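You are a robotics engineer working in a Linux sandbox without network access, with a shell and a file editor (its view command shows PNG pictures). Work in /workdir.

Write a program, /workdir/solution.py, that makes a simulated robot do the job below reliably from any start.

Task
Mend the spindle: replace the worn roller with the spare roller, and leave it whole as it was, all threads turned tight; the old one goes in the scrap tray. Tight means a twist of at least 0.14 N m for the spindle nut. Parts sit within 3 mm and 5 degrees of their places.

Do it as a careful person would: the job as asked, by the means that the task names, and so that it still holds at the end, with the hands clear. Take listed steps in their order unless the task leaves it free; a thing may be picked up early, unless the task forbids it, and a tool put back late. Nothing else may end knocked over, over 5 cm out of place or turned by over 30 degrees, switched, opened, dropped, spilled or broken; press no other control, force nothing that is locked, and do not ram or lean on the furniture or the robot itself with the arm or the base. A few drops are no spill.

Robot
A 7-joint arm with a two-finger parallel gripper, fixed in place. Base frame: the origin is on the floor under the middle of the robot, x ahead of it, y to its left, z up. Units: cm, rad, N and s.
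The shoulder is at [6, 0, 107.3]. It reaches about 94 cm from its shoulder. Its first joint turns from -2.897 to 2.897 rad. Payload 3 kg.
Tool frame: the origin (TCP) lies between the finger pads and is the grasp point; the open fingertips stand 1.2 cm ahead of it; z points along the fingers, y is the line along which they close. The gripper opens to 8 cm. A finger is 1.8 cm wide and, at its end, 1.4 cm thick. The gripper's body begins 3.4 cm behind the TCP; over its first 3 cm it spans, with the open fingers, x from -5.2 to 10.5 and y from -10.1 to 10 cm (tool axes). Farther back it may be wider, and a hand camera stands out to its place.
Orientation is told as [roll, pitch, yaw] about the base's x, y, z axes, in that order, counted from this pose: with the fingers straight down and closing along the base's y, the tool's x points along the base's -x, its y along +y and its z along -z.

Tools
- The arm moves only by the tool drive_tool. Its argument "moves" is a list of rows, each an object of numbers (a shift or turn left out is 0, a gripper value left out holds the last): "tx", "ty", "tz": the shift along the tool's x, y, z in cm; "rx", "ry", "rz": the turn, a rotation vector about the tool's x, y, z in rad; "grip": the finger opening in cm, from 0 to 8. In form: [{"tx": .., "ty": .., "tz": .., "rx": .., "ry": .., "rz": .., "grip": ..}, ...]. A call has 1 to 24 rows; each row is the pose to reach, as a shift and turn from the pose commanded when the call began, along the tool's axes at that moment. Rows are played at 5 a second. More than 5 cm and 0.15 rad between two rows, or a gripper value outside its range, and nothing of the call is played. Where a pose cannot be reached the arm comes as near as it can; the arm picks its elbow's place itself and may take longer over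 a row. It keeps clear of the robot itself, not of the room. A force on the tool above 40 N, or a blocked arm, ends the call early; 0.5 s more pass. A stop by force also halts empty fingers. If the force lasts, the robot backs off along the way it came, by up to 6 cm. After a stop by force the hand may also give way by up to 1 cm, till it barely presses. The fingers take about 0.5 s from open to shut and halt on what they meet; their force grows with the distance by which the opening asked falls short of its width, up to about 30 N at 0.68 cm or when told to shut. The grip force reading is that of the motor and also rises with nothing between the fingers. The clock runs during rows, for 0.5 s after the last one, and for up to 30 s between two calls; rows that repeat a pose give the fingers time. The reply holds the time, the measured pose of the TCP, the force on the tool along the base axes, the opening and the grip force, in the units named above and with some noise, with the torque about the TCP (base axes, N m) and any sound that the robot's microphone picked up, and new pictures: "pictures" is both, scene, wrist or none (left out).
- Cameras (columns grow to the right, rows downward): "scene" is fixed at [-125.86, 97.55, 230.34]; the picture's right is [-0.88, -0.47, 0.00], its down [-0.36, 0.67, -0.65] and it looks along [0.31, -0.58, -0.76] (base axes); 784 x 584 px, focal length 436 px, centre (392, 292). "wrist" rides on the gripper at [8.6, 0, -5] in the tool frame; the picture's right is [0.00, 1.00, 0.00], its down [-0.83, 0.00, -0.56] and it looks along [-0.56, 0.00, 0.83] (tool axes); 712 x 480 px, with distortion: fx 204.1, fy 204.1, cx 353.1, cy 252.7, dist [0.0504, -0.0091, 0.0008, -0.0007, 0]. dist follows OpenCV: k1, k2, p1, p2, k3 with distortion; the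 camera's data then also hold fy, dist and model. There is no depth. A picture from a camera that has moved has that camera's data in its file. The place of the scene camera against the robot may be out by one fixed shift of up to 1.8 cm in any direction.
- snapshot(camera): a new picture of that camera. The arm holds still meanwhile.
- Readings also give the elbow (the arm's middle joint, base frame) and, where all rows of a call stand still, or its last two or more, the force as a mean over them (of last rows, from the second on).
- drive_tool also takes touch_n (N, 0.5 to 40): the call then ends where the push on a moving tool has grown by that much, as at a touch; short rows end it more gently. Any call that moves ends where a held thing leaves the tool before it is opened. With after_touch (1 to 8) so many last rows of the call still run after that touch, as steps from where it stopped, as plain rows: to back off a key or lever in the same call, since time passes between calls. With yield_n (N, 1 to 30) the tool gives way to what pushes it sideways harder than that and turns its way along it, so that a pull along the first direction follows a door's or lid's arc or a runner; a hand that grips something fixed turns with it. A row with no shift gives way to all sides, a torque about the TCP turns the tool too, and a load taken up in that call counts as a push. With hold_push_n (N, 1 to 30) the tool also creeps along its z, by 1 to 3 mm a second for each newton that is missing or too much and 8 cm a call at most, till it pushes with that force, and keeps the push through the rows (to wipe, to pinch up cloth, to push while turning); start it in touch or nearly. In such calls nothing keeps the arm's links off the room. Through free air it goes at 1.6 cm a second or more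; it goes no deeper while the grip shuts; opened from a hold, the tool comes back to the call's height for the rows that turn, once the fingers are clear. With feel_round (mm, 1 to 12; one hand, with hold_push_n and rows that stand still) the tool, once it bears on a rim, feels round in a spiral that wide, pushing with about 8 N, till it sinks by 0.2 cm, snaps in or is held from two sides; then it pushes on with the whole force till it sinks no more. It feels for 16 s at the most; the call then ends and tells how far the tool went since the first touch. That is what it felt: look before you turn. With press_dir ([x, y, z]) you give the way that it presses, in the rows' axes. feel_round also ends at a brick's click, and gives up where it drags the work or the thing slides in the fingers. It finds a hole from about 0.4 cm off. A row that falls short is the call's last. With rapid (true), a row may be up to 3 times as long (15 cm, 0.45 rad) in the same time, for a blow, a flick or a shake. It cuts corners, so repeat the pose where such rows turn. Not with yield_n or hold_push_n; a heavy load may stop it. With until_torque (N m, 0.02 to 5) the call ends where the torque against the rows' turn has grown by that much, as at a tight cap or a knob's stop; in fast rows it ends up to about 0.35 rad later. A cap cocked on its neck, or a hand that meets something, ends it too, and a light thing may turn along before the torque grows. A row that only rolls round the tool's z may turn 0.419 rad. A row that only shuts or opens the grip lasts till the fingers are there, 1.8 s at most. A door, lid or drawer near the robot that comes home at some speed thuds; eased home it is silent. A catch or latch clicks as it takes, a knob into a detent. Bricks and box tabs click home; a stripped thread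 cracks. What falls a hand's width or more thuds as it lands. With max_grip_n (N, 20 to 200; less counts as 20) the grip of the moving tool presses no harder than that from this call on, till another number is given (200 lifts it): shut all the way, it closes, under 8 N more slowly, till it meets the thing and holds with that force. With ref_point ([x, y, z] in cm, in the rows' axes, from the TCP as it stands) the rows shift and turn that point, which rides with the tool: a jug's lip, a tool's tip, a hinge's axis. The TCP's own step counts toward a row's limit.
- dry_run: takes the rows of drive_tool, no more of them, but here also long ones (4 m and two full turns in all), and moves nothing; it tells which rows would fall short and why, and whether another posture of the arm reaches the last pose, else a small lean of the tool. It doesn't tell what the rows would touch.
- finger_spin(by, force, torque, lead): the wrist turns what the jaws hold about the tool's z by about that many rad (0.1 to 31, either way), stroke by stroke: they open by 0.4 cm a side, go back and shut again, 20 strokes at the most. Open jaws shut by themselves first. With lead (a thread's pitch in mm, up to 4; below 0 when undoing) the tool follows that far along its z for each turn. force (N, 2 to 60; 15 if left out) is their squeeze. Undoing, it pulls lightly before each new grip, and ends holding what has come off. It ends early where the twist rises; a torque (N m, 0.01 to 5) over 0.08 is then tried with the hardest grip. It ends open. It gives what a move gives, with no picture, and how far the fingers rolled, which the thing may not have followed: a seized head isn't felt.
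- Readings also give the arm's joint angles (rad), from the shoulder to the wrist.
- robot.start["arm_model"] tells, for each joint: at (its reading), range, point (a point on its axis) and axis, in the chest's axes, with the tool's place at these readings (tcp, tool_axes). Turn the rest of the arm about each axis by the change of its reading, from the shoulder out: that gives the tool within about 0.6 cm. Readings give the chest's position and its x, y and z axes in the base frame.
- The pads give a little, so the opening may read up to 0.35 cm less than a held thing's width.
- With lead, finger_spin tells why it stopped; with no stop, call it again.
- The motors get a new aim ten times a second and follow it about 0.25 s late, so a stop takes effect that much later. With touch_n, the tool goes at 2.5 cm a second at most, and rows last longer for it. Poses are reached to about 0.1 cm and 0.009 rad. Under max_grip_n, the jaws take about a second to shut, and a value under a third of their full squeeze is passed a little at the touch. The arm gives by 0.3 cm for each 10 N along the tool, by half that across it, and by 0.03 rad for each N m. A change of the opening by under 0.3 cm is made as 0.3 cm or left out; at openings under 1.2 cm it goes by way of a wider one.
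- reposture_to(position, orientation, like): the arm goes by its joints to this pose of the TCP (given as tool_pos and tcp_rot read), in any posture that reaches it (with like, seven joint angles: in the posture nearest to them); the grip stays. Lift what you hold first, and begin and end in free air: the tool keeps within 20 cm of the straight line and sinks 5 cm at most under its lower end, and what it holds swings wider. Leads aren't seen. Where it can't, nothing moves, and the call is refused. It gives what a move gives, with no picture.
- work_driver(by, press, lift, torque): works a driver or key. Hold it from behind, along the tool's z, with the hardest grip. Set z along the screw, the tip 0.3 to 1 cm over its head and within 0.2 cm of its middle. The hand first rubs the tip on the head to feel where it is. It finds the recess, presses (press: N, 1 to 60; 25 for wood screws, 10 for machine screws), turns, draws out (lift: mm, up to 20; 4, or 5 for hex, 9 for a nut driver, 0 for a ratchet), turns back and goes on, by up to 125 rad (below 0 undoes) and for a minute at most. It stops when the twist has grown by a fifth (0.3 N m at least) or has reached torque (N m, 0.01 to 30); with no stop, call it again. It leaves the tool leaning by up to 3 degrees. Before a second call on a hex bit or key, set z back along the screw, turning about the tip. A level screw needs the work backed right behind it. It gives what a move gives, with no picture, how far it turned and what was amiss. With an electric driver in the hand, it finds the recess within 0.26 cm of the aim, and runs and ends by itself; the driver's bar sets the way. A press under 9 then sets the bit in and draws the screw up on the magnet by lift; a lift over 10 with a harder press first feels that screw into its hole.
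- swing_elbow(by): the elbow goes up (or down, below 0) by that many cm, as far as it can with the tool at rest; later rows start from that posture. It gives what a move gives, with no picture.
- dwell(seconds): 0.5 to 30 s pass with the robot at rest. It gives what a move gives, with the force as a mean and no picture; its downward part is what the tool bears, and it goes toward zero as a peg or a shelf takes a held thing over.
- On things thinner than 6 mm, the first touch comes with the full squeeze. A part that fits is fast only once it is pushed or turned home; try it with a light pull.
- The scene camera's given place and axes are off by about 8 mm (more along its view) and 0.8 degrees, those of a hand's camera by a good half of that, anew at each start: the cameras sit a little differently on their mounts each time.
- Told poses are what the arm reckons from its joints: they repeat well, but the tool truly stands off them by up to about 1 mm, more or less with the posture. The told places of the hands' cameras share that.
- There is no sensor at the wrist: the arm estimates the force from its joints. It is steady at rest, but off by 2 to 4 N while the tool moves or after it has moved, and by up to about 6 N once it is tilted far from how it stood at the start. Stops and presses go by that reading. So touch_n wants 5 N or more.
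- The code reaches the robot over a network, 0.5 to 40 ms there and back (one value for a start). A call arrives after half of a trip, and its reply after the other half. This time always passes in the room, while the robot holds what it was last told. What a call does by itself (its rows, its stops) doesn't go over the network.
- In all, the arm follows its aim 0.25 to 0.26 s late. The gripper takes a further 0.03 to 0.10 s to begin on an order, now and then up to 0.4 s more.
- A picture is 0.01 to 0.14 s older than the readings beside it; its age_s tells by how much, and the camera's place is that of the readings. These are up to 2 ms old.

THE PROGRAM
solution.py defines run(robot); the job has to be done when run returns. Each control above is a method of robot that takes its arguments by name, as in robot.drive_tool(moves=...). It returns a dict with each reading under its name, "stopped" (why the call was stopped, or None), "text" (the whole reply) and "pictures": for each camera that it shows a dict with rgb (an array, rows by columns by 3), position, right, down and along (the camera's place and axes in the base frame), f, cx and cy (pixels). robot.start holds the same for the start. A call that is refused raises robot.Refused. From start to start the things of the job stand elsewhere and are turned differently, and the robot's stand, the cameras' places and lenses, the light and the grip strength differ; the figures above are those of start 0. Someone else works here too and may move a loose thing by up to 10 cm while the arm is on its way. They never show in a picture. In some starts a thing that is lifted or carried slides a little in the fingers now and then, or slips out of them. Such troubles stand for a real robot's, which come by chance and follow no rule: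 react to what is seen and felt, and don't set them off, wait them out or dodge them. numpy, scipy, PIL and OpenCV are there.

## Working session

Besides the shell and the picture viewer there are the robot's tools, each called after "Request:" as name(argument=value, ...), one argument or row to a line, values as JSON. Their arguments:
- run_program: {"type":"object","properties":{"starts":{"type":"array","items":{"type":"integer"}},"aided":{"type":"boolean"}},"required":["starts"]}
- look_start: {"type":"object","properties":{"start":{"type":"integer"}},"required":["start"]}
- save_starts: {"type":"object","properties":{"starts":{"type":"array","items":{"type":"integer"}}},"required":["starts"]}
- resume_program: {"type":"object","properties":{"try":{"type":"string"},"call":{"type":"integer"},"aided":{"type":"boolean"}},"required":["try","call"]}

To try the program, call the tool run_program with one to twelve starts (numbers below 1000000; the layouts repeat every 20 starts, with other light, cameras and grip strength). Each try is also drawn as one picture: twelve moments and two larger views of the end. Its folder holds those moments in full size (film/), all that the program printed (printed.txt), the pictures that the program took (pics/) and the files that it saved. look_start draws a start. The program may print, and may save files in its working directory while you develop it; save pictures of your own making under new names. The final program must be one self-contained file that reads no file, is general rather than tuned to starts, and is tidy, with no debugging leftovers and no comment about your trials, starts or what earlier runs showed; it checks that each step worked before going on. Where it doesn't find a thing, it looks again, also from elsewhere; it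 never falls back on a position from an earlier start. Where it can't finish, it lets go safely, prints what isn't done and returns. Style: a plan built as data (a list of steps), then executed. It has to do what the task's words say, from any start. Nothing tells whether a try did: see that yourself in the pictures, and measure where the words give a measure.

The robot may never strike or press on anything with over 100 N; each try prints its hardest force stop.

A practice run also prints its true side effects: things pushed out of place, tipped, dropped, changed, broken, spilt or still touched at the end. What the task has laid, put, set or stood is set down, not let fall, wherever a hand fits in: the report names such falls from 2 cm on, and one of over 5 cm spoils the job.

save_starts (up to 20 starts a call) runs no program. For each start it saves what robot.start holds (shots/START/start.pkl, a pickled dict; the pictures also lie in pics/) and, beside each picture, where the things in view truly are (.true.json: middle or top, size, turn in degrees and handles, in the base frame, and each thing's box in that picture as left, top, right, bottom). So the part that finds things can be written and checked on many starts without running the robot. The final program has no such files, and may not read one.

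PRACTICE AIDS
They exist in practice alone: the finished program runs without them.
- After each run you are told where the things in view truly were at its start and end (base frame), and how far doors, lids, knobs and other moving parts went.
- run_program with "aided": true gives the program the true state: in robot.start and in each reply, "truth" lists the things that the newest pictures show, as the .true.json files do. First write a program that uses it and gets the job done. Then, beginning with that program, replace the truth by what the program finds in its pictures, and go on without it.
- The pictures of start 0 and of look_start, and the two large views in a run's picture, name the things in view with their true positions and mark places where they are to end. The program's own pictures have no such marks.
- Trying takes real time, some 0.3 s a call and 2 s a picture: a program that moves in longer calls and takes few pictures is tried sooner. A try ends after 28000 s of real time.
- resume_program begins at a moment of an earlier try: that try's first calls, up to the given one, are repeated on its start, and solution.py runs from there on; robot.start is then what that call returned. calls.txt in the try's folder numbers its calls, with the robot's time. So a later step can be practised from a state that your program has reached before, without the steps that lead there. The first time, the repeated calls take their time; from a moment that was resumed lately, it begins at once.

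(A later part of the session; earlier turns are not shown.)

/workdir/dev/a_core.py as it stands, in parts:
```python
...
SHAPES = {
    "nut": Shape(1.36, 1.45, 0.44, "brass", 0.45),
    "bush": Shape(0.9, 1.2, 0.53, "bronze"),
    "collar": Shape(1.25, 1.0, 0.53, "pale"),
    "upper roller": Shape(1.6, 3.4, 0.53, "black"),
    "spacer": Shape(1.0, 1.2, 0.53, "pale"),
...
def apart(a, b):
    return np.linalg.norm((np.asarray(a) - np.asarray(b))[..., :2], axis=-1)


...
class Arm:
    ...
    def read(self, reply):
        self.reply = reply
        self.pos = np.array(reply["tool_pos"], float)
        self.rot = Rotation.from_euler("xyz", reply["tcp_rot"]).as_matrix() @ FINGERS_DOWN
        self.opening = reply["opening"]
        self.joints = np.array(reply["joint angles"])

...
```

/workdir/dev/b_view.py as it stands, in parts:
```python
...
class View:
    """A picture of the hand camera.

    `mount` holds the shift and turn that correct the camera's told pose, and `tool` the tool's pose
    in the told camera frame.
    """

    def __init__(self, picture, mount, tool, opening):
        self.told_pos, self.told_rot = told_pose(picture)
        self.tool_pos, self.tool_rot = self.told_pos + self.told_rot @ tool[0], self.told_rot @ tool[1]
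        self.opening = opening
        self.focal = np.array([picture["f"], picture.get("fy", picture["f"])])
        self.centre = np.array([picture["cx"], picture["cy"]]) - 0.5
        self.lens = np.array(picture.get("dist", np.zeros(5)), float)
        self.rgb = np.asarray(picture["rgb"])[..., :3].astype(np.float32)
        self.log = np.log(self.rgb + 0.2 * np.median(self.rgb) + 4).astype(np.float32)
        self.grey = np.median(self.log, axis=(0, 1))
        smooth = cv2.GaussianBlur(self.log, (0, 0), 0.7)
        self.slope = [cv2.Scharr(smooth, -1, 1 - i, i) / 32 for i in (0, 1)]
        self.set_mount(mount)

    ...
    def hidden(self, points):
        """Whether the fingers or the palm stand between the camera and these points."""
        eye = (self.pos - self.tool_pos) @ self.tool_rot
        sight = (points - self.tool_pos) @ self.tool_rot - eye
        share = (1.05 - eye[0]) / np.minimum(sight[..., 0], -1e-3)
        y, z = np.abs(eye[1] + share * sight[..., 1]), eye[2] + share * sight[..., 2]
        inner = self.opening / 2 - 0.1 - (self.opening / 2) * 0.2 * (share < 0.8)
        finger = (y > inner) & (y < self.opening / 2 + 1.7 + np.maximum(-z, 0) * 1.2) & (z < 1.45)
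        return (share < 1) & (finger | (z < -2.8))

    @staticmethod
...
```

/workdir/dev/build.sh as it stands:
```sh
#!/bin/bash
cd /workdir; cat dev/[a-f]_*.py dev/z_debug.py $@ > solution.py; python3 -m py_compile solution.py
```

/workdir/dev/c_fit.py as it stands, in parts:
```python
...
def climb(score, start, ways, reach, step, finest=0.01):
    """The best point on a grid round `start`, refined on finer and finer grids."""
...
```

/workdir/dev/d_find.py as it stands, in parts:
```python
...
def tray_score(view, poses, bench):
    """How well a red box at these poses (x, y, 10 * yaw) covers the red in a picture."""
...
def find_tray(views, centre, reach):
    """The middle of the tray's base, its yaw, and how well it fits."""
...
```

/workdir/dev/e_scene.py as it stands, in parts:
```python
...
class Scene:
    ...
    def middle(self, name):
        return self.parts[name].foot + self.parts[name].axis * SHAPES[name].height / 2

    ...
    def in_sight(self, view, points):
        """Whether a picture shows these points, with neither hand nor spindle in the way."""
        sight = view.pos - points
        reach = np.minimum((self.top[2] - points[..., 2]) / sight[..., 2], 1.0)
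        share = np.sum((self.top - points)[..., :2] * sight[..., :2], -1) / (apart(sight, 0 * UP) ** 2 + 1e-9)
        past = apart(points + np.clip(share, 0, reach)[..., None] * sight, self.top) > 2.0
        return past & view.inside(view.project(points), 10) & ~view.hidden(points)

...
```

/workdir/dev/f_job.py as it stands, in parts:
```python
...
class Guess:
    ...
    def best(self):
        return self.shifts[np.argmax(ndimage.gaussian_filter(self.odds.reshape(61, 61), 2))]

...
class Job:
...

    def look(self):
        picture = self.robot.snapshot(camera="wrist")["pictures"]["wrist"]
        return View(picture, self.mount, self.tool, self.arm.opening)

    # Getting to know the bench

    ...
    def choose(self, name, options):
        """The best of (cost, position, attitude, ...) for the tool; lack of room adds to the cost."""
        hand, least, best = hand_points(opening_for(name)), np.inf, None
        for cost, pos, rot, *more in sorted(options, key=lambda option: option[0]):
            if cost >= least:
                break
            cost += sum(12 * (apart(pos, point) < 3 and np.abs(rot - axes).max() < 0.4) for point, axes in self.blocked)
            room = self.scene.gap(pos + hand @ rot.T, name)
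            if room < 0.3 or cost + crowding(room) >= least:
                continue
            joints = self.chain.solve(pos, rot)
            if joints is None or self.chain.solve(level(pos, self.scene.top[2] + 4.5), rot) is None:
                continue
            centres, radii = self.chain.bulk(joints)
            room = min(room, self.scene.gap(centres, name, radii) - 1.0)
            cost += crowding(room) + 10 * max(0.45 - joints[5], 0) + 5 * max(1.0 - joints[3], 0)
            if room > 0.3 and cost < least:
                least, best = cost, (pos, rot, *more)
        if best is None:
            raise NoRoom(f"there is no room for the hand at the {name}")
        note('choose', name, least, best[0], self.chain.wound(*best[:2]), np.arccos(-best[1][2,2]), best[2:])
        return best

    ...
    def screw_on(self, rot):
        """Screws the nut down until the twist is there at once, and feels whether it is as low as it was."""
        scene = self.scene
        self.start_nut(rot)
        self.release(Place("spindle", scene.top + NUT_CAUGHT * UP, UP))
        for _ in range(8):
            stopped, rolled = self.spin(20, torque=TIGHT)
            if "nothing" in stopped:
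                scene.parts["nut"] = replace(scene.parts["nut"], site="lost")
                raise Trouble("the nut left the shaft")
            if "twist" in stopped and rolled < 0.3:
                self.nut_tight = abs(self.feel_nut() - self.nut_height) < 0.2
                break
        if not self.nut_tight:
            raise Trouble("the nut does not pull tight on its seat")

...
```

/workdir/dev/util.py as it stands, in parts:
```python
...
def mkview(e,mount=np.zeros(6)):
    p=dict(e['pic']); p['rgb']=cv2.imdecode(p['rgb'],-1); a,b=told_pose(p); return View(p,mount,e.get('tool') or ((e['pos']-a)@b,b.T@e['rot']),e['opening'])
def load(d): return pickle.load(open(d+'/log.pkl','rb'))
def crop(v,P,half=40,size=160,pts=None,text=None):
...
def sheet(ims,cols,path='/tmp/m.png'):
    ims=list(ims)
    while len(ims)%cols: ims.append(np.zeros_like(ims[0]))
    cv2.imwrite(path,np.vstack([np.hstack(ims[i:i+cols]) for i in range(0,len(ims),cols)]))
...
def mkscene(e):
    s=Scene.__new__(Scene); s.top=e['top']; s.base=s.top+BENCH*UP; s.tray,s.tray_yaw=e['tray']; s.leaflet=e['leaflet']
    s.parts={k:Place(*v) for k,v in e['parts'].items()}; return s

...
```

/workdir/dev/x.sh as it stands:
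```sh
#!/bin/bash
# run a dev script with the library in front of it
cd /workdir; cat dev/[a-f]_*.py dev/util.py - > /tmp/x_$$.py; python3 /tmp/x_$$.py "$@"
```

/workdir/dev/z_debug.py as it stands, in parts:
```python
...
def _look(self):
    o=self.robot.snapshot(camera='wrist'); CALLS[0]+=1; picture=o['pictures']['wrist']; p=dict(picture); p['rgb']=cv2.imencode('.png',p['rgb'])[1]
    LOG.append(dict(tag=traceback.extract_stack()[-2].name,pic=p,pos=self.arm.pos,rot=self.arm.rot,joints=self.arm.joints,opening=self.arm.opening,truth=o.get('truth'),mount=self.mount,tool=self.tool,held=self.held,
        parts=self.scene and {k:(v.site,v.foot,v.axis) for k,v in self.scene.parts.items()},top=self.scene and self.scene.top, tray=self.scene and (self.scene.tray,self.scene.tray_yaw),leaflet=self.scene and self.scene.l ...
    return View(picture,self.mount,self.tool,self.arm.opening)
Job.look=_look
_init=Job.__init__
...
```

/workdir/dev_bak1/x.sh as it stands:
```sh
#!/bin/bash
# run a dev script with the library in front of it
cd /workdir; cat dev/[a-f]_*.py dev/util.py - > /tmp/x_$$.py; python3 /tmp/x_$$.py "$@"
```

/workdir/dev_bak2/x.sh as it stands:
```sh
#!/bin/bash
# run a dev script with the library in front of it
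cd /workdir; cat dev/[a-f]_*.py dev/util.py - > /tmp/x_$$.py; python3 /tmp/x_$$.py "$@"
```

```bash
cd /workdir; for s in 0 1 7 8 9 12 13 14 15 18; do echo "== $s"; grep "TROUBLE\|SLIP\|search\|missing\|EVENT" runs/018_start$s/notes.txt | grep -v "twist\|come off" | cut -c1-170 | head -40; done
```

```text
== 0
c142 p28 t495 EVENT drive_tool stopped in row 10: the held thing left the tool; the commanded pose is now the measured one [46.96 17.49 79.52] []
c142 p28 t495 SLIP spacer [46.96 17.49 79.52]
c152 p31 t505 search spacer 0.787 [47.32 17.48 74.03] [0.00 0.00 1.00]
== 1
c119 p22 t386 EVENT drive_tool stopped in row 11: the held thing left the tool; the commanded pose is now the measured one [14.29 56.79 95.43] []
c119 p22 t386 SLIP upper roller [14.29 56.79 95.43]
== 7
c173 p32 t538 TROUBLE worn roller the tray does not stay in its place
c373 p53 t1055 TROUBLE nut the nut does not pull tight on its seat
c476 p58 t1578 TROUBLE nut the nut does not pull tight on its seat
== 8
c103 p19 t377 EVENT drive_tool stopped in row 11: the held thing left the tool; the commanded pose is now the measured one [49.63 -56.71 96.81] []
c103 p19 t377 SLIP collar [49.63 -56.71 96.81]
== 9
== 12
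c246 p44 t629 TROUBLE collar the fingers missed the collar
c253 p47 t636 search collar 0.714 [83.66 5.83 73.98] [0.00 0.00 1.00]
== 13
c120 p23 t365 missing spare roller 0.256 [49.89 46.76 73.95]
== 14
c107 p20 t337 missing spare roller 0.166 [36.01 41.10 74.06]
== 15
== 18
```

```bash
cd /workdir; cut -c1-200 runs/018_start0/notes.txt | grep -v choose | head -120
```

```text
c12 p5 t25 calibrated [42.63 35.48 93.69] 5 5 [0.01 -0.04 -0.16 0.00 -0.01 -0.00]
c29 p13 t48 calibrated [42.59 35.49 93.90] 13 13 [0.04 -0.05 -0.39 -0.00 -0.01 -0.00]
c29 p13 t48 spare 0.699 [51.54 26.66 74.03] tray [32.17 45.94 74.03]
c32 p13 t61 felt 93.890 [42.59 35.49 93.90]
c38 p14 t67 closed nut 2.730 29.900 [-0.90 0.90 0.50] [0.76 0.08 0.01 2.34 -0.01 0.72 -2.08]
c39 p14 t69 pull True 0.000 [-1.80 0.00 0.50]
c46 p14 t139 spin -20 13.806 -1.175 [-0.06 -0.03 0.38] None
c48 p14 t143 closed nut 2.650 29.900 [-0.20 0.50 1.40] [0.43 0.08 0.34 2.34 -0.04 0.73 -2.06]
c49 p14 t145 pull True 0.010 [-1.60 -0.70 1.40]
c53 p14 t219 spin -20 16.930 -0.839 [-0.06 -0.02 0.74] None
c58 p14 t225 closed nut 2.730 29.700 [0.10 1.10 0.40] [0.32 0.07 0.45 2.34 -0.05 0.73 -2.05]
c59 p14 t227 pull True 0.000 [-0.30 -1.50 0.20]
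c66 p14 t276 EVENT finger_spin it has come off its thread and is still held [42.51 35.54 95.27] []
c66 p14 t276 spin -14 10.647 -0.627 [-0.08 0.05 1.37] it has come off its thread and is still held
c67 p14 t277 closed nut 2.730 30.100 [0.50 -0.90 0.40] [0.25 0.06 0.53 2.34 -0.06 0.75 -3.27]
c68 p14 t279 pull False 0.810 [0.00 -0.60 0.60]
c73 p15 t310 set down nut [0.09 0.04 0.06] [-0.80 -0.80 2.00]
c76 p16 t312 close nut 0.605 [0.08 -0.04 0.00] [0.00 0.00 1.00]
c87 p17 t325 closed bush 1.760 29.700 [-0.50 -0.20 0.70] [0.70 0.11 0.07 2.35 -0.01 0.69 -2.09]
c92 p18 t366 set down bush [-0.01 0.06 0.03] [-0.90 0.80 1.80]
c95 p19 t368 close bush 0.731 [-0.03 -0.05 0.00] [0.00 0.00 1.00]
c104 p20 t381 closed collar 2.460 30.200 [-0.30 0.10 1.80] [0.68 0.13 0.09 2.35 -0.02 0.67 -2.07]
c109 p21 t420 set down collar [-0.01 -0.02 -0.01] [-0.20 1.10 0.40]
c112 p22 t422 close collar 0.707 [0.04 0.01 0.00] [0.00 0.00 1.00]
c119 p23 t433 closed upper roller 3.120 30.000 [0.20 0.50 -0.30] [0.65 0.15 0.12 2.36 -0.03 0.62 -2.07]
c126 p25 t464 set down upper roller [-0.03 0.07 0.01] [1.10 -0.80 1.40]
c129 p26 t467 close upper roller 0.758 [0.07 -0.06 0.00] [0.00 0.00 1.00]
c138 p27 t479 closed spacer 1.830 29.500 [0.50 1.90 1.30] [0.39 0.27 0.54 2.40 -1.47 0.84 -0.73]
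c142 p28 t495 EVENT drive_tool stopped in row 10: the held thing left the tool; the commanded pose is now the measured one [46.96 17.49 79.52] []
c142 p28 t495 SLIP spacer [46.96 17.49 79.52]
c152 p31 t505 search spacer 0.787 [47.32 17.48 74.03] [0.00 0.00 1.00]
c158 p32 t525 closed worn roller 3.120 29.600 [0.00 1.60 0.20] [0.78 0.29 0.13 2.38 -1.45 0.76 -0.69]
c171 p35 t550 set down worn roller [-0.02 0.04 0.28] [-0.40 0.80 1.80]
c174 p36 t553 close worn roller 0.700 [0.04 0.04 0.00] [0.00 0.00 1.00]
c182 p38 t569 close spare roller 0.798 [-0.07 0.00 0.00] [0.00 0.00 1.00]
c186 p38 t574 closed spare roller 3.040 29.800 [0.60 0.40 0.20] [0.29 0.56 0.07 2.20 1.33 0.76 0.55]
c192 p38 t592 peck spare roller [-0.01 0.01 -0.00] False -2.150 [0.60 0.40 0.40] 0.417
c194 p38 t598 seated spare roller 0.030 [0.10 0.30 1.70]
c200 p39 t606 on spindle spare roller [0.44 -0.06 -0.02]
c205 p41 t618 close spacer 0.792 [-0.04 0.04 0.00] [0.00 0.00 1.00]
c212 p41 t624 closed spacer 1.870 30.200 [-0.50 1.30 1.80] [0.31 0.48 0.25 2.44 -1.72 0.83 -0.34]
c219 p41 t638 peck spacer [0.01 -0.04 0.00] False -2.168 [0.20 1.20 0.90] 0.469
c221 p41 t643 seated spacer -0.008 [0.20 1.80 1.80]
c227 p42 t650 on spindle spacer [0.53 0.15 0.22]
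c232 p44 t659 close upper roller 0.741 [0.05 0.02 0.00] [0.00 0.00 1.00]
c239 p44 t668 closed upper roller 3.120 29.600 [-0.10 -0.40 1.00] [0.83 0.27 0.05 2.76 -0.14 0.12 -1.85]
c246 p44 t681 peck upper roller [0.01 0.04 0.00] True -1.460 [-0.80 -0.80 2.10] 0.073
c250 p44 t685 peck upper roller [0.02 -0.05 -0.00] False -2.130 [0.90 0.20 1.00] 0.073
c252 p44 t690 seated upper roller -0.030 [0.50 0.00 3.10]
c256 p45 t693 on spindle upper roller [0.46 -0.07 -0.02]
c261 p47 t704 close collar 0.702 [-0.03 -0.02 0.00] [0.00 0.00 1.00]
c268 p47 t711 closed collar 2.460 29.700 [1.40 0.80 1.20] [0.65 0.39 0.01 2.65 -0.03 0.10 -2.97]
c275 p47 t724 peck collar [0.03 0.08 0.00] False -2.180 [-1.40 -1.90 0.60] 0.113
c277 p47 t727 seated collar -0.000 [-0.50 0.40 1.50]
c281 p48 t730 on spindle collar [0.40 0.21 0.23]
c286 p50 t744 close bush 0.738 [-0.01 0.03 0.00] [0.00 0.00 1.00]
c293 p50 t752 closed bush 1.720 30.000 [-0.30 -0.60 1.30] [0.95 0.74 0.03 1.87 -0.04 0.54 0.35]
c300 p50 t768 peck bush [0.03 0.05 -0.00] False -2.200 [-1.60 -0.10 1.20] 0.197
c301 p50 t769 seated bush 0.220 [-2.00 -0.60 2.60]
c305 p51 t773 on spindle bush [0.48 -0.01 0.07]
c310 p53 t784 close nut 0.607 [0.04 -0.01 0.00] [0.00 0.00 1.00]
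c316 p53 t790 closed nut 2.730 29.700 [-0.20 0.20 0.50] [0.36 0.64 0.03 2.08 -0.04 0.43 -2.44]
c320 p53 t801 peck nut [-0.13 -0.45 0.00] True -0.440 [-1.10 -1.10 2.00] 0.223
c326 p53 t806 peck nut [-0.03 -0.02 0.00] True -0.640 [0.80 1.00 0.90] 0.225
c328 p53 t814 first turn -0.730 [-3.50 -0.60 3.10] [0.09 -0.25 0.08] [0.66 0.07 0.11 2.34 -0.01 0.74 2.08]
c329 p53 t816 pull True 0.010 [-0.10 -0.70 -0.10]
c334 p53 t886 spin 20 19.373 -1.105 [-0.03 0.05 0.27] None
c340 p53 t953 EVENT finger_spin the twist at the wrist rose to the torque asked for [42.58 35.51 93.89] []
c340 p53 t953 spin 20 14.032 -1.385 [-0.01 0.02 -0.01] the twist at the wrist rose to the torque asked for
c344 p53 t968 EVENT finger_spin the twist at the wrist rose to the torque asked for [42.58 35.50 93.89] []
c344 p53 t968 spin 20 0.279 -1.390 [-0.01 0.01 -0.01] the twist at the wrist rose to the torque asked for
c350 p53 t978 felt 93.880 [42.59 35.49 93.90]
c353 p54 t980 tray check 0.787 -4.558
```

```bash
cd /workdir; cut -c1-200 runs/018_start7/notes.txt | grep -v choose | awk '/^c1[5-9][0-9] |^c3[3-9][0-9]|^c[45][0-9][0-9]/' | head -130; for s in 0 1 8 9 12 13 14 15 18; do echo "== $s"; grep "spin 20\|felt" runs/018_start$s/notes.txt | cut -c1-100; done
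```

```text
c158 p28 t509 closed worn roller 3.100 39.300 [-0.40 0.50 0.80] [-0.58 0.88 -0.30 1.46 -0.83 0.70 -1.29]
c173 p32 t538 TROUBLE worn roller the tray does not stay in its place
c185 p35 t559 set down worn roller [0.06 -0.01 0.21] [-0.90 0.80 1.20]
c188 p36 t561 close worn roller 0.715 [0.04 0.00 0.00] [0.00 0.00 1.00]
c194 p38 t574 close spare roller 0.822 [-0.02 -0.05 0.00] [0.00 0.00 1.00]
c335 p53 t800 peck nut [-0.11 -0.04 -0.00] True -0.710 [0.90 0.70 1.70] 0.035
c337 p53 t808 first turn -0.790 [0.90 2.10 6.80] [-0.11 -0.19 -0.03] [-0.56 0.94 -0.60 1.08 0.49 1.26 1.87]
c338 p53 t810 pull True 0.000 [3.00 -0.90 -5.80]
c344 p53 t885 spin 20 19.722 -1.112 [-0.02 0.01 0.36] None
c348 p53 t961 EVENT finger_spin the twist at the wrist rose to the torque asked for [53.12 -60.29 94.19] []
c348 p53 t961 spin 20 13.928 -1.389 [-0.02 0.00 0.20] the twist at the wrist rose to the torque asked for
c351 p53 t975 EVENT finger_spin the twist at the wrist rose to the torque asked for [53.20 -60.19 93.96] []
c351 p53 t975 spin 20 0.314 -1.396 [0.06 0.10 -0.03] the twist at the wrist rose to the torque asked for
c356 p53 t992 EVENT finger_spin the twist at the wrist rose to the torque asked for [53.15 -60.22 94.02] []
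c356 p53 t992 spin 20 0.314 -1.402 [0.01 0.07 0.03] the twist at the wrist rose to the torque asked for
c361 p53 t1008 EVENT finger_spin the twist at the wrist rose to the torque asked for [53.19 -60.22 94.04] []
c361 p53 t1008 spin 20 0.314 -1.408 [0.05 0.07 0.05] the twist at the wrist rose to the torque asked for
c366 p53 t1024 EVENT finger_spin the twist at the wrist rose to the torque asked for [53.16 -60.26 94.04] []
c366 p53 t1024 spin 20 0.314 -1.414 [0.02 0.03 0.05] the twist at the wrist rose to the torque asked for
c368 p53 t1038 EVENT finger_spin the twist at the wrist rose to the torque asked for [53.19 -60.23 94.03] []
c368 p53 t1038 spin 20 0.314 -1.421 [0.05 0.06 0.04] the twist at the wrist rose to the torque asked for
c373 p53 t1055 EVENT finger_spin the twist at the wrist rose to the torque asked for [53.18 -60.25 94.00] []
c373 p53 t1055 spin 20 0.314 -1.427 [0.04 0.04 0.01] the twist at the wrist rose to the torque asked for
c373 p53 t1055 TROUBLE nut the nut does not pull tight on its seat
c379 p54 t1061 closed nut 2.710 39.100 [-0.90 0.00 1.40] [-0.97 0.85 0.10 1.13 -0.08 1.17 -2.06]
c380 p54 t1063 pull True 0.000 [-2.20 1.80 1.20]
c384 p54 t1135 spin -20 13.980 -1.149 [-0.01 0.03 0.39] None
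c389 p54 t1142 closed nut 2.700 38.700 [1.00 -1.50 1.30] [-0.95 0.85 0.07 1.11 -0.06 1.19 -2.07]
c390 p54 t1144 pull True 0.000 [2.30 -1.40 -0.70]
c395 p54 t1222 spin -20 17.104 -0.809 [0.01 0.03 0.67] None
c397 p54 t1226 closed nut 2.710 38.600 [1.10 0.90 1.60] [-0.95 0.84 0.07 1.12 -0.05 1.18 -2.07]
c398 p54 t1228 pull True 0.000 [-0.20 2.20 1.60]
c402 p54 t1263 EVENT finger_spin it has come off its thread and is still held [53.13 -60.26 95.37] []
c402 p54 t1263 spin -14 7.679 -0.656 [-0.01 0.03 1.38] it has come off its thread and is still held
c403 p54 t1264 closed nut 2.710 38.700 [0.40 0.30 -1.60] [-1.09 0.85 0.29 1.11 -0.24 1.21 -3.39]
c404 p54 t1266 pull False 0.660 [0.90 0.30 -1.60]
c409 p55 t1283 set down nut [0.05 -0.06 0.07] [3.30 0.30 2.70]
c412 p56 t1285 close nut 0.689 [0.00 -0.07 0.00] [0.00 0.00 1.00]
c418 p58 t1297 close nut 0.661 [-0.03 -0.03 0.00] [0.00 0.00 1.00]
c425 p58 t1304 closed nut 2.710 38.400 [0.60 -0.70 2.90] [-1.07 1.06 0.02 1.24 -0.03 0.85 -2.03]
c432 p58 t1316 peck nut [-0.51 0.22 -0.00] True -0.420 [-0.30 -0.30 3.10] 0.079
c438 p58 t1322 peck nut [0.03 -0.04 0.00] True -0.630 [0.50 0.70 3.10] 0.082
c440 p58 t1329 first turn -0.720 [3.20 1.30 4.30] [0.10 0.26 -0.12] [-0.58 0.92 -0.56 1.10 0.47 1.24 1.88]
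c441 p58 t1331 pull True 0.000 [4.70 -1.10 -6.50]
c449 p58 t1408 spin 20 19.722 -1.112 [-0.07 0.02 0.23] None
c455 p58 t1486 EVENT finger_spin the twist at the wrist rose to the torque asked for [53.14 -60.27 94.08] []
c455 p58 t1486 spin 20 13.928 -1.389 [-0.00 0.02 0.09] the twist at the wrist rose to the torque asked for
c457 p58 t1500 EVENT finger_spin the twist at the wrist rose to the torque asked for [53.18 -60.24 94.01] []
c457 p58 t1500 spin 20 0.384 -1.397 [0.04 0.05 0.02] the twist at the wrist rose to the torque asked for
c462 p58 t1516 EVENT finger_spin the twist at the wrist rose to the torque asked for [53.18 -60.26 94.03] []
c462 p58 t1516 spin 20 0.384 -1.405 [0.04 0.03 0.04] the twist at the wrist rose to the torque asked for
c467 p58 t1532 EVENT finger_spin the twist at the wrist rose to the torque asked for [53.20 -60.22 94.03] []
c467 p58 t1532 spin 20 0.384 -1.412 [0.06 0.07 0.04] the twist at the wrist rose to the torque asked for
c469 p58 t1547 EVENT finger_spin the twist at the wrist rose to the torque asked for [53.17 -60.24 94.01] []
c469 p58 t1547 spin 20 0.314 -1.419 [0.03 0.05 0.02] the twist at the wrist rose to the torque asked for
c474 p58 t1563 EVENT finger_spin the twist at the wrist rose to the torque asked for [53.07 -60.33 93.99] []
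c474 p58 t1563 spin 20 0.367 -1.426 [-0.07 -0.04 -0.00] the twist at the wrist rose to the torque asked for
c476 p58 t1578 EVENT finger_spin the twist at the wrist rose to the torque asked for [53.11 -60.30 93.98] []
c476 p58 t1578 spin 20 0.384 -1.434 [-0.03 -0.01 -0.01] the twist at the wrist rose to the torque asked for
c476 p58 t1578 TROUBLE nut the nut does not pull tight on its seat
c485 p59 t1586 closed nut 2.700 39.500 [3.00 -2.80 0.40] [-0.98 0.85 0.11 1.13 -0.08 1.17 -2.06]
c486 p59 t1589 pull True 0.010 [0.10 -0.70 0.70]
c493 p59 t1656 spin -20 13.963 -1.156 [0.03 0.01 0.39] None
c498 p59 t1663 closed nut 2.700 39.300 [1.00 1.50 1.10] [-0.96 0.85 0.08 1.12 -0.07 1.18 -2.06]
c499 p59 t1665 pull True 0.000 [-0.50 3.40 0.70]
c504 p59 t1743 spin -20 17.104 -0.815 [0.02 0.03 0.62] None
c509 p59 t1750 closed nut 2.700 38.800 [1.10 -1.50 1.30] [-0.95 0.84 0.07 1.11 -0.05 1.19 -2.07]
c510 p59 t1752 pull True 0.000 [-0.70 0.40 1.30]
c517 p59 t1838 spin -14 13.317 -0.551 [0.02 0.06 0.84] None
c520 p59 t1846 closed nut 2.720 38.900 [0.60 0.60 1.00] [-0.97 0.85 0.10 1.11 -0.07 1.19 -2.06]
c521 p59 t1848 pull False 0.720 [1.10 0.70 -1.40]
c526 p60 t1863 set down nut [0.00 -0.15 -0.05] [-0.60 -0.80 3.00]
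c529 p61 t1866 close nut 0.675 [0.04 -0.01 0.00] [0.00 0.00 1.00]
c535 p63 t1878 close nut 0.676 [0.01 -0.02 0.00] [0.00 0.00 1.00]
c541 p63 t1883 closed nut 2.710 38.700 [0.10 0.80 3.10] [-1.08 1.06 0.04 1.23 -0.04 0.85 -2.02]
c548 p63 t1896 peck nut [-0.37 0.21 -0.00] True -0.430 [0.50 -0.10 2.70] 0.096
c554 p63 t1903 peck nut [0.00 -0.02 0.00] True -0.670 [0.00 -0.50 2.20] 0.098
c556 p63 t1910 first turn -0.760 [-5.10 4.40 7.80] [0.09 -0.18 -0.05] [-0.58 0.92 -0.55 1.09 0.45 1.24 1.88]
c557 p63 t1912 pull True 0.010 [1.00 0.00 -6.10]
c565 p63 t1987 spin 20 19.722 -1.112 [-0.01 0.01 0.28] None
c570 p63 t2054 EVENT finger_spin the twist at the wrist rose to the torque asked for [53.15 -60.25 94.08] []
c570 p63 t2054 spin 20 13.945 -1.390 [0.01 0.04 0.09] the twist at the wrist rose to the torque asked for
c575 p63 t2070 EVENT finger_spin the twist at the wrist rose to the torque asked for [53.09 -60.33 93.99] []
c575 p63 t2070 spin 20 0.297 -1.396 [-0.05 -0.04 -0.00] the twist at the wrist rose to the torque asked for
c579 p63 t2078 felt 93.950 [53.14 -60.29 93.99]
c582 p64 t2081 tray check 0.792 -5.111
== 0
c32 p13 t61 felt 93.890 [42.59 35.49 93.90]
c334 p53 t886 spin 20 19.373 -1.105 [-0.03 0.05 0.27] None
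c340 p53 t953 spin 20 14.032 -1.385 [-0.01 0.02 -0.01] the twist at the wrist rose to the torque ask
c344 p53 t968 spin 20 0.279 -1.390 [-0.01 0.01 -0.01] the twist at the wrist rose to the torque aske
c350 p53 t978 felt 93.880 [42.59 35.49 93.90]
== 1
c30 p12 t55 felt 93.860 [14.27 56.75 93.91]
c328 p51 t817 spin 20 19.548 -1.109 [-0.03 -0.02 0.34] None
c334 p51 t884 spin 20 14.224 -1.392 [-0.04 -0.05 0.09] the twist at the wrist rose to the torque ask
c336 p51 t897 spin 20 0.035 -1.393 [-0.03 -0.05 0.08] the twist at the wrist rose to the torque aske
c342 p51 t908 felt 93.890 [14.27 56.75 93.91]
== 8
c30 p12 t57 felt 93.880 [49.60 -56.68 93.90]
c324 p51 t847 spin 20 19.897 -1.116 [0.03 0.00 0.30] None
c327 p51 t913 spin 20 13.683 -1.388 [0.05 -0.02 0.05] the twist at the wrist rose to the torque aske
c330 p51 t928 spin 20 0.035 -1.389 [0.06 -0.01 0.08] the twist at the wrist rose to the torque asked
c334 p51 t936 felt 93.880 [49.60 -56.68 93.90]
== 9
c32 p13 t64 felt 93.750 [19.91 70.28 93.72]
c319 p51 t860 spin 20 19.897 -1.116 [-0.01 -0.02 0.16] None
c322 p51 t928 spin 20 14.207 -1.398 [0.04 -0.05 0.06] the twist at the wrist rose to the torque aske
c325 p51 t942 spin 20 0.035 -1.399 [0.05 -0.03 0.06] the twist at the wrist rose to the torque asked
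c331 p51 t952 felt 93.730 [19.91 70.28 93.72]
== 12
c32 p13 t63 felt 93.820 [70.16 0.13 93.85]
c357 p59 t884 spin 20 20.001 -1.118 [0.06 0.01 0.29] None
c360 p59 t942 spin 20 13.195 -1.380 [0.03 -0.06 0.03] the twist at the wrist rose to the torque aske
c366 p59 t962 spin 20 0.017 -1.381 [-0.01 0.05 0.03] the twist at the wrist rose to the torque asked
c370 p59 t970 felt 93.860 [70.16 0.13 93.85]
== 13
c30 p12 t55 felt 93.960 [60.25 50.03 93.82]
c322 p49 t779 spin 20 19.722 -1.112 [-0.04 0.02 0.54] None
c326 p49 t845 spin 20 14.067 -1.392 [0.01 -0.08 0.04] the twist at the wrist rose to the torque aske
c331 p49 t860 spin 20 0.035 -1.393 [0.03 -0.04 0.14] the twist at the wrist rose to the torque asked
c337 p49 t870 felt 93.940 [60.25 50.03 93.82]
== 14
c30 p12 t54 felt 93.940 [53.18 46.15 93.93]
c317 p49 t772 spin 20 20.001 -1.118 [-0.06 0.03 0.31] None
c323 p49 t830 spin 20 12.933 -1.375 [-0.03 0.06 0.05] the twist at the wrist rose to the torque aske
c326 p49 t849 spin 20 0.262 -1.380 [0.03 -0.03 0.07] the twist at the wrist rose to the torque asked
c332 p49 t859 felt 93.950 [53.18 46.15 93.93]
== 15
c30 p12 t54 felt 93.880 [75.20 -5.02 93.90]
c305 p50 t804 spin 20 19.897 -1.116 [0.00 -0.02 0.43] None
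c308 p50 t874 spin 20 13.509 -1.385 [0.01 0.01 0.08] the twist at the wrist rose to the torque asked
c313 p50 t891 spin 20 0.035 -1.385 [-0.01 0.03 0.15] the twist at the wrist rose to the torque asked
c319 p50 t900 felt 93.870 [75.20 -5.02 93.90]
== 18
c30 p12 t55 felt 93.870 [25.05 65.20 93.87]
c332 p49 t802 spin 20 19.897 -1.116 [-0.04 0.00 0.36] None
c338 p49 t878 spin 20 13.334 -1.381 [-0.01 -0.05 0.22] the twist at the wrist rose to the torque ask
c340 p49 t892 spin 20 0.017 -1.381 [0.00 -0.01 0.08] the twist at the wrist rose to the torque asked
c346 p49 t903 felt 93.840 [25.05 65.20 93.87]
```

```bash
cd /workdir; awk '/^c1[5-8][0-9] /' runs/018_start7/notes.txt | cut -c1-220; dev/x.sh <<'EOF'
d=load('runs/018_start7'); log=d['log']
ims=[]
for i in range(29,37):
    e=log[i]; v=mkview(e,e['mount'])
    print(i,e['tag'],e['pos'],e['tray'])
    print('   ',find_tray([v],e['tray'][0],14))
    ims.append(cv2.resize(v.rgb[:,:,::-1].astype(np.uint8),(356,240)))
sheet(ims,4)
EOF
awk '/^c2[3-6][0-9] /' runs/018_start12/notes.txt | cut -c1-200
```

```text
c158 p28 t509 closed worn roller 3.100 39.300 [-0.40 0.50 0.80] [-0.58 0.88 -0.30 1.46 -0.83 0.70 -1.29]
c160 p28 t516 choose worn roller 5.722 [63.61 -50.18 77.74] -0.647 0.628 ()
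c163 p29 t519 choose worn roller 5.729 [63.84 -50.13 77.74] -0.647 0.628 ()
c166 p30 t523 choose worn roller 5.724 [63.61 -49.88 77.74] -0.647 0.628 ()
c169 p31 t528 choose worn roller 4.984 [64.85 -51.68 77.74] -1.046 0.628 ()
c173 p32 t538 TROUBLE worn roller the tray does not stay in its place
c174 p32 t541 choose worn roller 5.551 [63.89 -50.19 77.74] -0.847 0.628 ()
c177 p33 t543 choose worn roller 5.722 [63.81 -50.13 77.74] -0.647 0.628 ()
c180 p34 t547 choose worn roller 5.721 [63.66 -49.88 77.74] -0.647 0.628 ()
c185 p35 t559 set down worn roller [0.06 -0.01 0.21] [-0.90 0.80 1.20]
c188 p36 t561 close worn roller 0.715 [0.04 0.00 0.00] [0.00 0.00 1.00]
c188 p36 t561 choose spare roller 2.678 [45.91 -55.22 77.36] -0.953 0.785 (0.7853981633974483, np.True_)
29 scrap [ 63.61 -50.17  98.58] (array([ 63.541, -49.84 ,  74.121]), np.float64(0.795))
    (array([ 63.766, -49.79 ,  74.121]), np.float64(0.78), np.float32(0.6632288))
30 scrap [ 63.84 -50.13  93.72] (array([ 63.766, -49.79 ,  74.121]), np.float64(0.78))
    (array([ 63.541, -49.54 ,  74.121]), np.float64(0.8099999999999999), np.float32(0.62644225))
31 scrap [ 63.61 -49.89  86.74] (array([ 63.541, -49.54 ,  74.121]), np.float64(0.8099999999999999))
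    (array([ 64.916, -51.34 ,  74.121]), np.float64(-0.8474999999999999), np.float32(0.3125))
32 scrap [ 64.86 -51.72  86.75] (array([ 64.916, -51.34 ,  74.121]), np.float64(-0.8474999999999999))
    (array([ 63.891, -49.84 ,  74.121]), np.float64(0.735), np.float32(0.534198))
33 scrap [ 63.88 -50.23  98.6 ] (array([ 63.891, -49.84 ,  74.121]), np.float64(0.735))
    (array([ 63.741, -49.79 ,  74.121]), np.float64(0.7875), np.float32(0.6272085))
34 scrap [ 63.79 -50.15  93.72] (array([ 63.741, -49.79 ,  74.121]), np.float64(0.7875))
    (array([ 63.591, -49.54 ,  74.121]), np.float64(0.8099999999999999), np.float32(0.6288787))
35 scrap [ 63.69 -49.89  86.83] (array([ 63.591, -49.54 ,  74.121]), np.float64(0.8099999999999999))
    (array([ 63.766, -49.765,  74.121]), np.float64(0.8099999999999999), np.float32(0.5625))
36 confirm [ 63.66 -49.87  82.47] (array([ 63.766, -49.765,  74.121]), np.float64(0.8099999999999999))
    (array([ 63.916, -49.915,  74.121]), np.float64(0.78), np.float32(0.7041087))
c230 p41 t606 seated upper roller -0.020 [-0.30 0.50 2.00]
c236 p42 t612 on spindle upper roller [0.51 -0.08 -0.05]
c236 p42 t612 choose collar -1.801 [79.32 12.05 75.40] -1.011 0.000 (0.0, np.True_)
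c238 p43 t614 choose collar -1.801 [79.32 12.05 75.40] -1.011 0.000 (0.0, np.True_)
c241 p44 t623 close collar 0.507 [0.04 0.00 0.00] [0.00 0.00 1.00]
c241 p44 t623 choose collar -1.701 [79.36 12.05 75.40] -1.011 0.000 (0.0, np.True_)
c245 p44 t628 closed collar 0.000 16.100 [-0.60 -0.10 0.50] [0.11 1.06 0.07 1.25 -0.08 0.84 -2.09]
c246 p44 t629 TROUBLE collar the fingers missed the collar
c253 p47 t636 search collar 0.714 [83.66 5.83 73.98] [0.00 0.00 1.00]
c253 p47 t636 choose collar 12.105 [83.52 5.99 75.72] -0.952 0.785 (0.7853981633974483, False)
c255 p48 t648 choose collar 12.105 [83.52 5.99 75.72] -0.952 0.785 (0.7853981633974483, False)
c258 p49 t659 close collar 0.670 [0.00 -0.12 0.00] [0.00 0.00 1.00]
c258 p49 t659 choose collar 10.140 [83.52 5.87 75.72] -0.951 0.785 (0.7853981633974483, False)
c265 p49 t666 closed collar 2.420 28.900 [0.00 -0.70 0.70] [0.38 1.11 -0.33 1.32 -0.86 0.56 -1.28]
c266 p49 t670 choose collar 3.587 [59.56 -4.25 75.78] -0.769 0.785 ()
c268 p50 t673 choose collar 3.587 [59.56 -4.25 75.78] -0.769 0.785 ()
```

View /tmp/m.png

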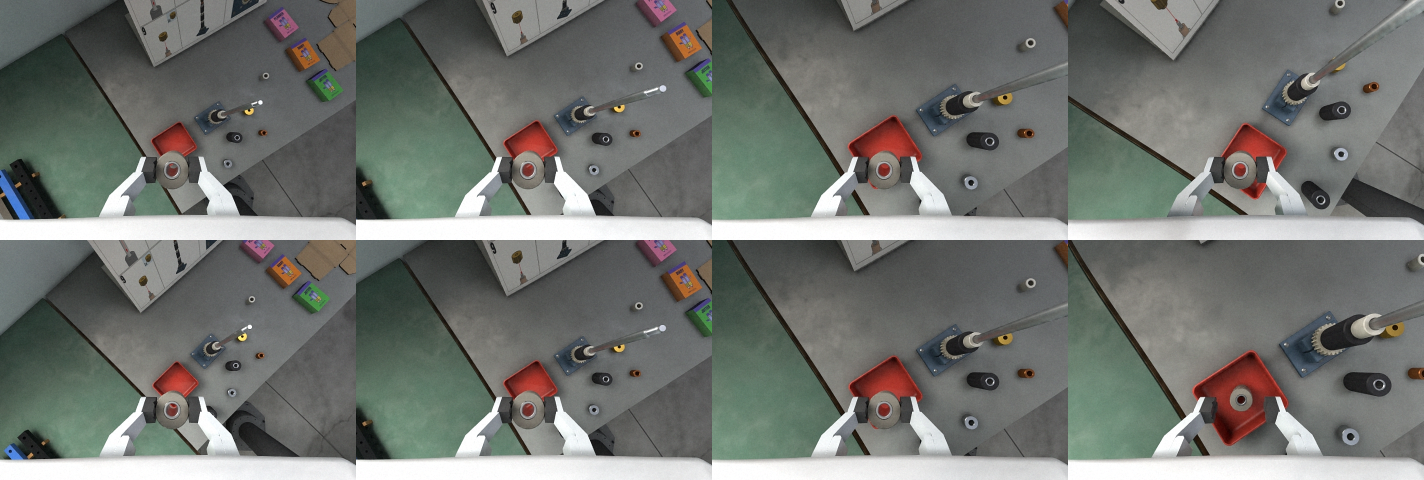

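```bash
cd /workdir; for d in runs/017_* runs/018_*; do echo -n "$d "; grep -m1 "closed bush" $d/notes.txt | cut -d' ' -f6,7; done; cat runs/*/notes.txt runs/*/printed.txt 2>/dev/null | grep -o "finger_spin [a-z][^\[]*" | sort | uniq -c | sort -rn | head -20; grep -rh "twist\|slip" runs/00*/printed.txt runs/01[0-3]*/printed.txt | cut -c1-260 | sort | uniq -c | sort -rn | head -30; head -5 runs/018_start0/calls.txt
```

```text
runs/017_start10 1.810 31.300
runs/017_start11 1.780 40.200
runs/017_start2 1.770 37.100
runs/017_start3 1.680 40.100
runs/017_start4 1.710 34.500
runs/017_start5 1.800 39.800
runs/017_start6 1.710 36.900
runs/017_start7 runs/017_start8 1.700 35.200
runs/017_start9 1.700 37.400
runs/018_start0 1.760 29.700
runs/018_start1 1.710 28.400
runs/018_start12 1.740 28.600
runs/018_start13 1.700 30.900
runs/018_start14 1.700 32.900
runs/018_start15 1.700 33.000
runs/018_start18 1.700 33.900
runs/018_start7 1.690 39.300
runs/018_start8 1.700 36.200
runs/018_start9 1.700 37.700
     44 finger_spin the twist at the wrist rose to the torque asked for 
     25 finger_spin it has come off its thread and is still held 
      4 finger_spin the jaws are shut, and hold nothing 
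      1 finger_spin the grip shut on nothing 
      1 [42.6  35.52 93.9 ] -3.135 0.803 | the twist at the wrist rose to the torque asked for | fingers rolled: 0.035 strokes: 2 stopped: the twist at the wrist rose to the torque asked for
      1 [42.59 35.52 93.89] -2.858 0.522 | the twist at the wrist rose to the torque asked for | fingers rolled: 0.035 strokes: 2 stopped: the twist at the wrist rose to the torque asked for
      1 [42.59 35.52 93.88] -2.728 0.386 | the twist at the wrist rose to the torque asked for | fingers rolled: 17.837 strokes: 8 stopped: the twist at the wrist rose to the torque asked for
1 1.4 s reposture_to
2 1.4 s snapshot
3 4.6 s reposture_to
4 4.6 s snapshot
5 9.2 s reposture_to
```

```bash
cd /workdir; for d in runs/014_* runs/015_* runs/016_* runs/017_* runs/018_*; do grep -H -B1 -A0 "SLIP" $d/notes.txt | grep -v "^--" | sed 's/.*runs.//; s/EVENT drive_tool//; s/the held thing left.*one//' | cut -c1-150; done
```

```text
014_start1/notes.txt-c212 p49 t555  stopped in row 10:  [18.76 44.80 86.58] ['heard: thud']
014_start1/notes.txt:c212 p49 t555 SLIP collar [18.76 44.80 86.58]
014_start3/notes.txt-c234 p53 t598  stopped in row 8:  [62.77 34.55 96.74] ['heard: thud']
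014_start3/notes.txt:c234 p53 t598 SLIP collar [62.77 34.55 96.74]
017_start3/notes.txt-c163 p40 t488  stopped in row 4:  [59.79 38.45 98.49] ['heard: thud']
017_start3/notes.txt:c163 p40 t488 SLIP spare roller [59.79 38.45 98.49]
017_start3/notes.txt-c289 p67 t687  stopped in row 4:  [63.01 43.75 96.73] ['heard: thud']
017_start3/notes.txt:c289 p67 t687 SLIP bush [63.01 43.75 96.73]
017_start4/notes.txt-c232 p52 t596  stopped in row 3:  [61.89 33.05 96.62] ['heard: thud']
017_start4/notes.txt:c232 p52 t596 SLIP collar [61.89 33.05 96.62]
017_start4/notes.txt-c246 p56 t621  stopped in row 5:  [61.35 31.25 80.17] []
017_start4/notes.txt:c246 p56 t621 SLIP collar [61.35 31.25 80.17]
017_start4/notes.txt-c261 p60 t648  stopped in row 9:  [61.22 31.28 85.53] []
017_start4/notes.txt:c261 p60 t648 SLIP collar [61.22 31.28 85.53]
017_start4/notes.txt-c323 p74 t744  stopped in row 7:  [68.27 32.14 82.90] []
017_start4/notes.txt:c323 p74 t744 SLIP nut [68.27 32.14 82.90]
017_start5/notes.txt-c61 p16 t277  stopped in row 7:  [36.92 51.71 96.60] ['heard: thud']
017_start5/notes.txt:c61 p16 t277 SLIP bush [36.92 51.71 96.60]
017_start9/notes.txt-c223 p50 t608  stopped in row 6:  [11.34 71.66 96.47] ['heard: thud']
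017_start9/notes.txt:c223 p50 t608 SLIP collar [11.34 71.66 96.47]
018_start0/notes.txt-c142 p28 t495  stopped in row 10:  [46.96 17.49 79.52] []
018_start0/notes.txt:c142 p28 t495 SLIP spacer [46.96 17.49 79.52]
018_start1/notes.txt-c119 p22 t386  stopped in row 11:  [14.29 56.79 95.43] []
018_start1/notes.txt:c119 p22 t386 SLIP upper roller [14.29 56.79 95.43]
018_start8/notes.txt-c103 p19 t377  stopped in row 11:  [49.63 -56.71 96.81] []
018_start8/notes.txt:c103 p19 t377 SLIP collar [49.63 -56.71 96.81]grep: runs/015_start1/notes.txt: No such file or directory
grep: runs/016_start1/notes.txt: No such file or directory
```

```bash
cd /workdir; cp -r dev dev_bak3; python3 - <<'EOF'
import re
def sub(f,a,b,n=1):
    s=open(f).read(); assert s.count(a)>=1,(f,a); s=s.replace(a,b) if n==0 else s.replace(a,b,n); open(f,'w').write(s)
sub('dev/f_job.py','"twist" in stopped and rolled < 0.3','"twist" in stopped and rolled < 1.0')
sub('dev/b_view.py','''    `mount` holds the shift and turn that correct the camera's told pose, and `tool` the tool's pose
    in the told camera frame.
    """

    def __init__(self, picture, mount, tool, opening):''','''    `mount` holds the shift and turn that correct the camera's told pose, `tool` the tool's pose in
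    the told camera frame, and `load` the centre (tool frame) and radius of a ball round a held part.
    """

    def __init__(self, picture, mount, tool, opening, load=None):''')
sub('dev/b_view.py','''        self.opening = opening
''','''        self.opening, self.load = opening, load
''')
sub('dev/b_view.py','''"""Whether the fingers or the palm stand between the camera and these points."""''','''"""Whether the hand or its load stands between the camera and these points."""''')
sub('dev/b_view.py','''        return (share < 1) & (finger | (z < -2.8))
''','''        hidden = (share < 1) & (finger | (z < -2.8))
        if self.load is not None:
            aside = np.linalg.norm(np.cross(sight, self.load[0] - eye), axis=-1)
            hidden |= aside < self.load[1] * np.linalg.norm(sight, axis=-1)
        return hidden
''')
sub('dev/f_job.py','''    def look(self):
        picture = self.robot.snapshot(camera="wrist")["pictures"]["wrist"]
        return View(picture, self.mount, self.tool, self.arm.opening)
''','''    def look(self):
        picture = self.robot.snapshot(camera="wrist")["pictures"]["wrist"]
        load = self.held and (self.scene.middle(self.held), 1.35 * SHAPES[self.held].radius)
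        return View(picture, self.mount, self.tool, self.arm.opening, load)
''')
sub('dev/z_debug.py','''    return View(picture,self.mount,self.tool,self.arm.opening)
''','''    load = self.held and (self.scene.middle(self.held), 1.35 * SHAPES[self.held].radius)
    return View(picture,self.mount,self.tool,self.arm.opening,load)
''')
sub('dev/util.py',"""e['opening'])
def load""","""e['opening'],e.get('held') and (e['parts'][e['held']][1]+e['parts'][e['held']][2]*SHAPES[e['held']].height/2,1.35*SHAPES[e['held']].radius))
def load""")
sub('dev/f_job.py',"np.arccos(-best[1][2,2])","np.arccos(min(-best[1][2,2],1))")
EOF
dev/x.sh <<'EOF'
# tray fits in all logged pictures against the truth
import collections
res=collections.defaultdict(list)
for d in sorted(glob.glob('runs/018_*')):
    log=load(d)['log']
    for i,e in enumerate(log):
        if e['parts'] is None or e['tray'][0] is None: continue
        t=[t for t in e['truth'] or [] if t['name']=='scrap tray']
        if not t: continue
        c=np.array(t[0].get('centre',t[0].get('top')))
        v=mkview(e,e['mount']); s=mkscene(e)
        if e['tag'] in('scrap','vantages') or s.in_sight(v,s.tray):
            p,y,sc=find_tray([v],s.tray,14)
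            res[e['tag']].append((apart(p,c),sc))
            if apart(p,c)>0.7 and sc>0.25: print(d,i,e['tag'],apart(p,c),sc,e['pos'][2])
for k,v in res.items():
    v=np.array(v); print(k,len(v),np.percentile(v[:,0],[50,90,100]),np.percentile(v[:,1],[0,10,50]))
EOF
```

```text
runs/018_start0 19 confirm 5.148135662670435 0.3125 77.83
runs/018_start0 26 confirm 0.8173795558104645 0.6985161 82.16
runs/018_start0 44 confirm 0.9519433327853158 0.6391473 82.15
runs/018_start13 24 confirm 1.130755562597786 0.4583333 82.15
runs/018_start13 40 confirm 1.2762189226991278 0.2896871 82.12
runs/018_start14 39 pick 2.53124786557423 0.37078092 97.75
runs/018_start15 41 confirm 1.0473248324869935 0.54981464 82.16
runs/018_start15 49 pick 4.307934830535798 0.36651692 97.78
runs/018_start18 45 pick 3.344326793941872 0.43570995 97.8
runs/018_start7 31 scrap 1.5781366431966954 0.27083334 86.74
runs/018_start7 44 confirm 0.7924563372913003 0.46377808 82.21
runs/018_start8 26 confirm 1.6474913466218641 0.5708396 82.18
runs/018_start8 42 confirm 1.6083838271587743 0.49435782 82.22
runs/018_start9 16 confirm 1.019909175165955 0.38145962 78.04
runs/018_start9 51 confirm 1.0425961307076075 0.39513037 77.96
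take_off 46 [0.181 0.555 4.211] [0.167 0.344 0.832]
park 35 [0.204 0.325 0.484] [0.489 0.644 0.917]
confirm 46 [0.248 1.442 7.552] [0.088 0.383 0.706]
vantages 16 [ 0.246  4.306 25.576] [0.    0.071 1.   ]
scrap 34 [0.173 0.418 1.578] [0.271 0.525 0.625]
seen_on_spindle 46 [0.183 0.26  0.366] [0.684 0.704 0.898]
pick 41 [0.216 0.427 4.308] [0.367 0.505 0.863]
```

```bash
cd /workdir; dev/x.sh <<'EOF'
ims=[]
for d,i in [('018_start0',19),('018_start14',39),('018_start15',49),('018_start18',45),('018_start7',31),('018_start8',26),('018_start13',24),('018_start9',16)]:
    e=load('runs/'+d)['log'][i]; v=mkview(e,e['mount']); s=mkscene(e)
    t=[t for t in e['truth'] or [] if t['name']=='scrap tray'][0]; c=np.array(t.get('centre',t.get('top')))
    p,y,sc=find_tray([v],s.tray,14)
    q,sq=climb(lambda poses: tray_score(v,poses,s.tray[2]),np.r_[s.tray[:2],10*s.tray_yaw],np.eye(3),0.6,0.3,0.1)
    print(d,i,'found',p,y,sc,'local',q,sq,'true',c)
    ims.append(cv2.resize(v.rgb[:,:,::-1].astype(np.uint8),(356,240)))
sheet(ims,4)
EOF
```

```text
018_start0 19 found [35.643 49.738 74.03 ] -0.7875 0.3125 local [31.743 46.038 -8.4  ] 0.47916666 true [32.  46.1 74.4]
018_start14 39 found [40.254 55.749 74.064] -1.1025 0.37078092 local [42.579 56.674 -7.8  ] 0.5269957 true [42.6 56.7 74.4]
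018_start15 49 found [70.897 10.202 74.034] 1.4925 0.36651692 local [75.072 10.052 15.9  ] 0.38883105 true [75.2 10.  74.4]
018_start18 45 found [32.599 52.75  74.001] 1.4399999999999997 0.43570995 local [29.874 53.325 -1.95 ] 0.24286994 true [29.3 53.3 74.4]
018_start7 31 found [ 64.891 -50.84   74.121] 0.72 0.27083334 local [ 63.841 -49.69    8.175] 0.601939 true [ 63.8 -49.7  74.4]
018_start8 26 found [ 61.322 -47.307  74.029] -0.8099999999999999 0.5708396 local [ 60.047 -46.057   7.875] 0.51160985 true [ 60.2 -46.1  74.4]
018_start13 24 found [61.304 64.755 73.947] 0.0225 0.4583333 local [60.704 65.355 14.625] 0.41874826 true [60.2 65.  74.4]
018_start9 16 found [20.812 60.154 73.846] 0.03749999999999999 0.38145962 local [21.212 59.854 16.425] 0.394288 true [21.8 59.9 74.4]
```

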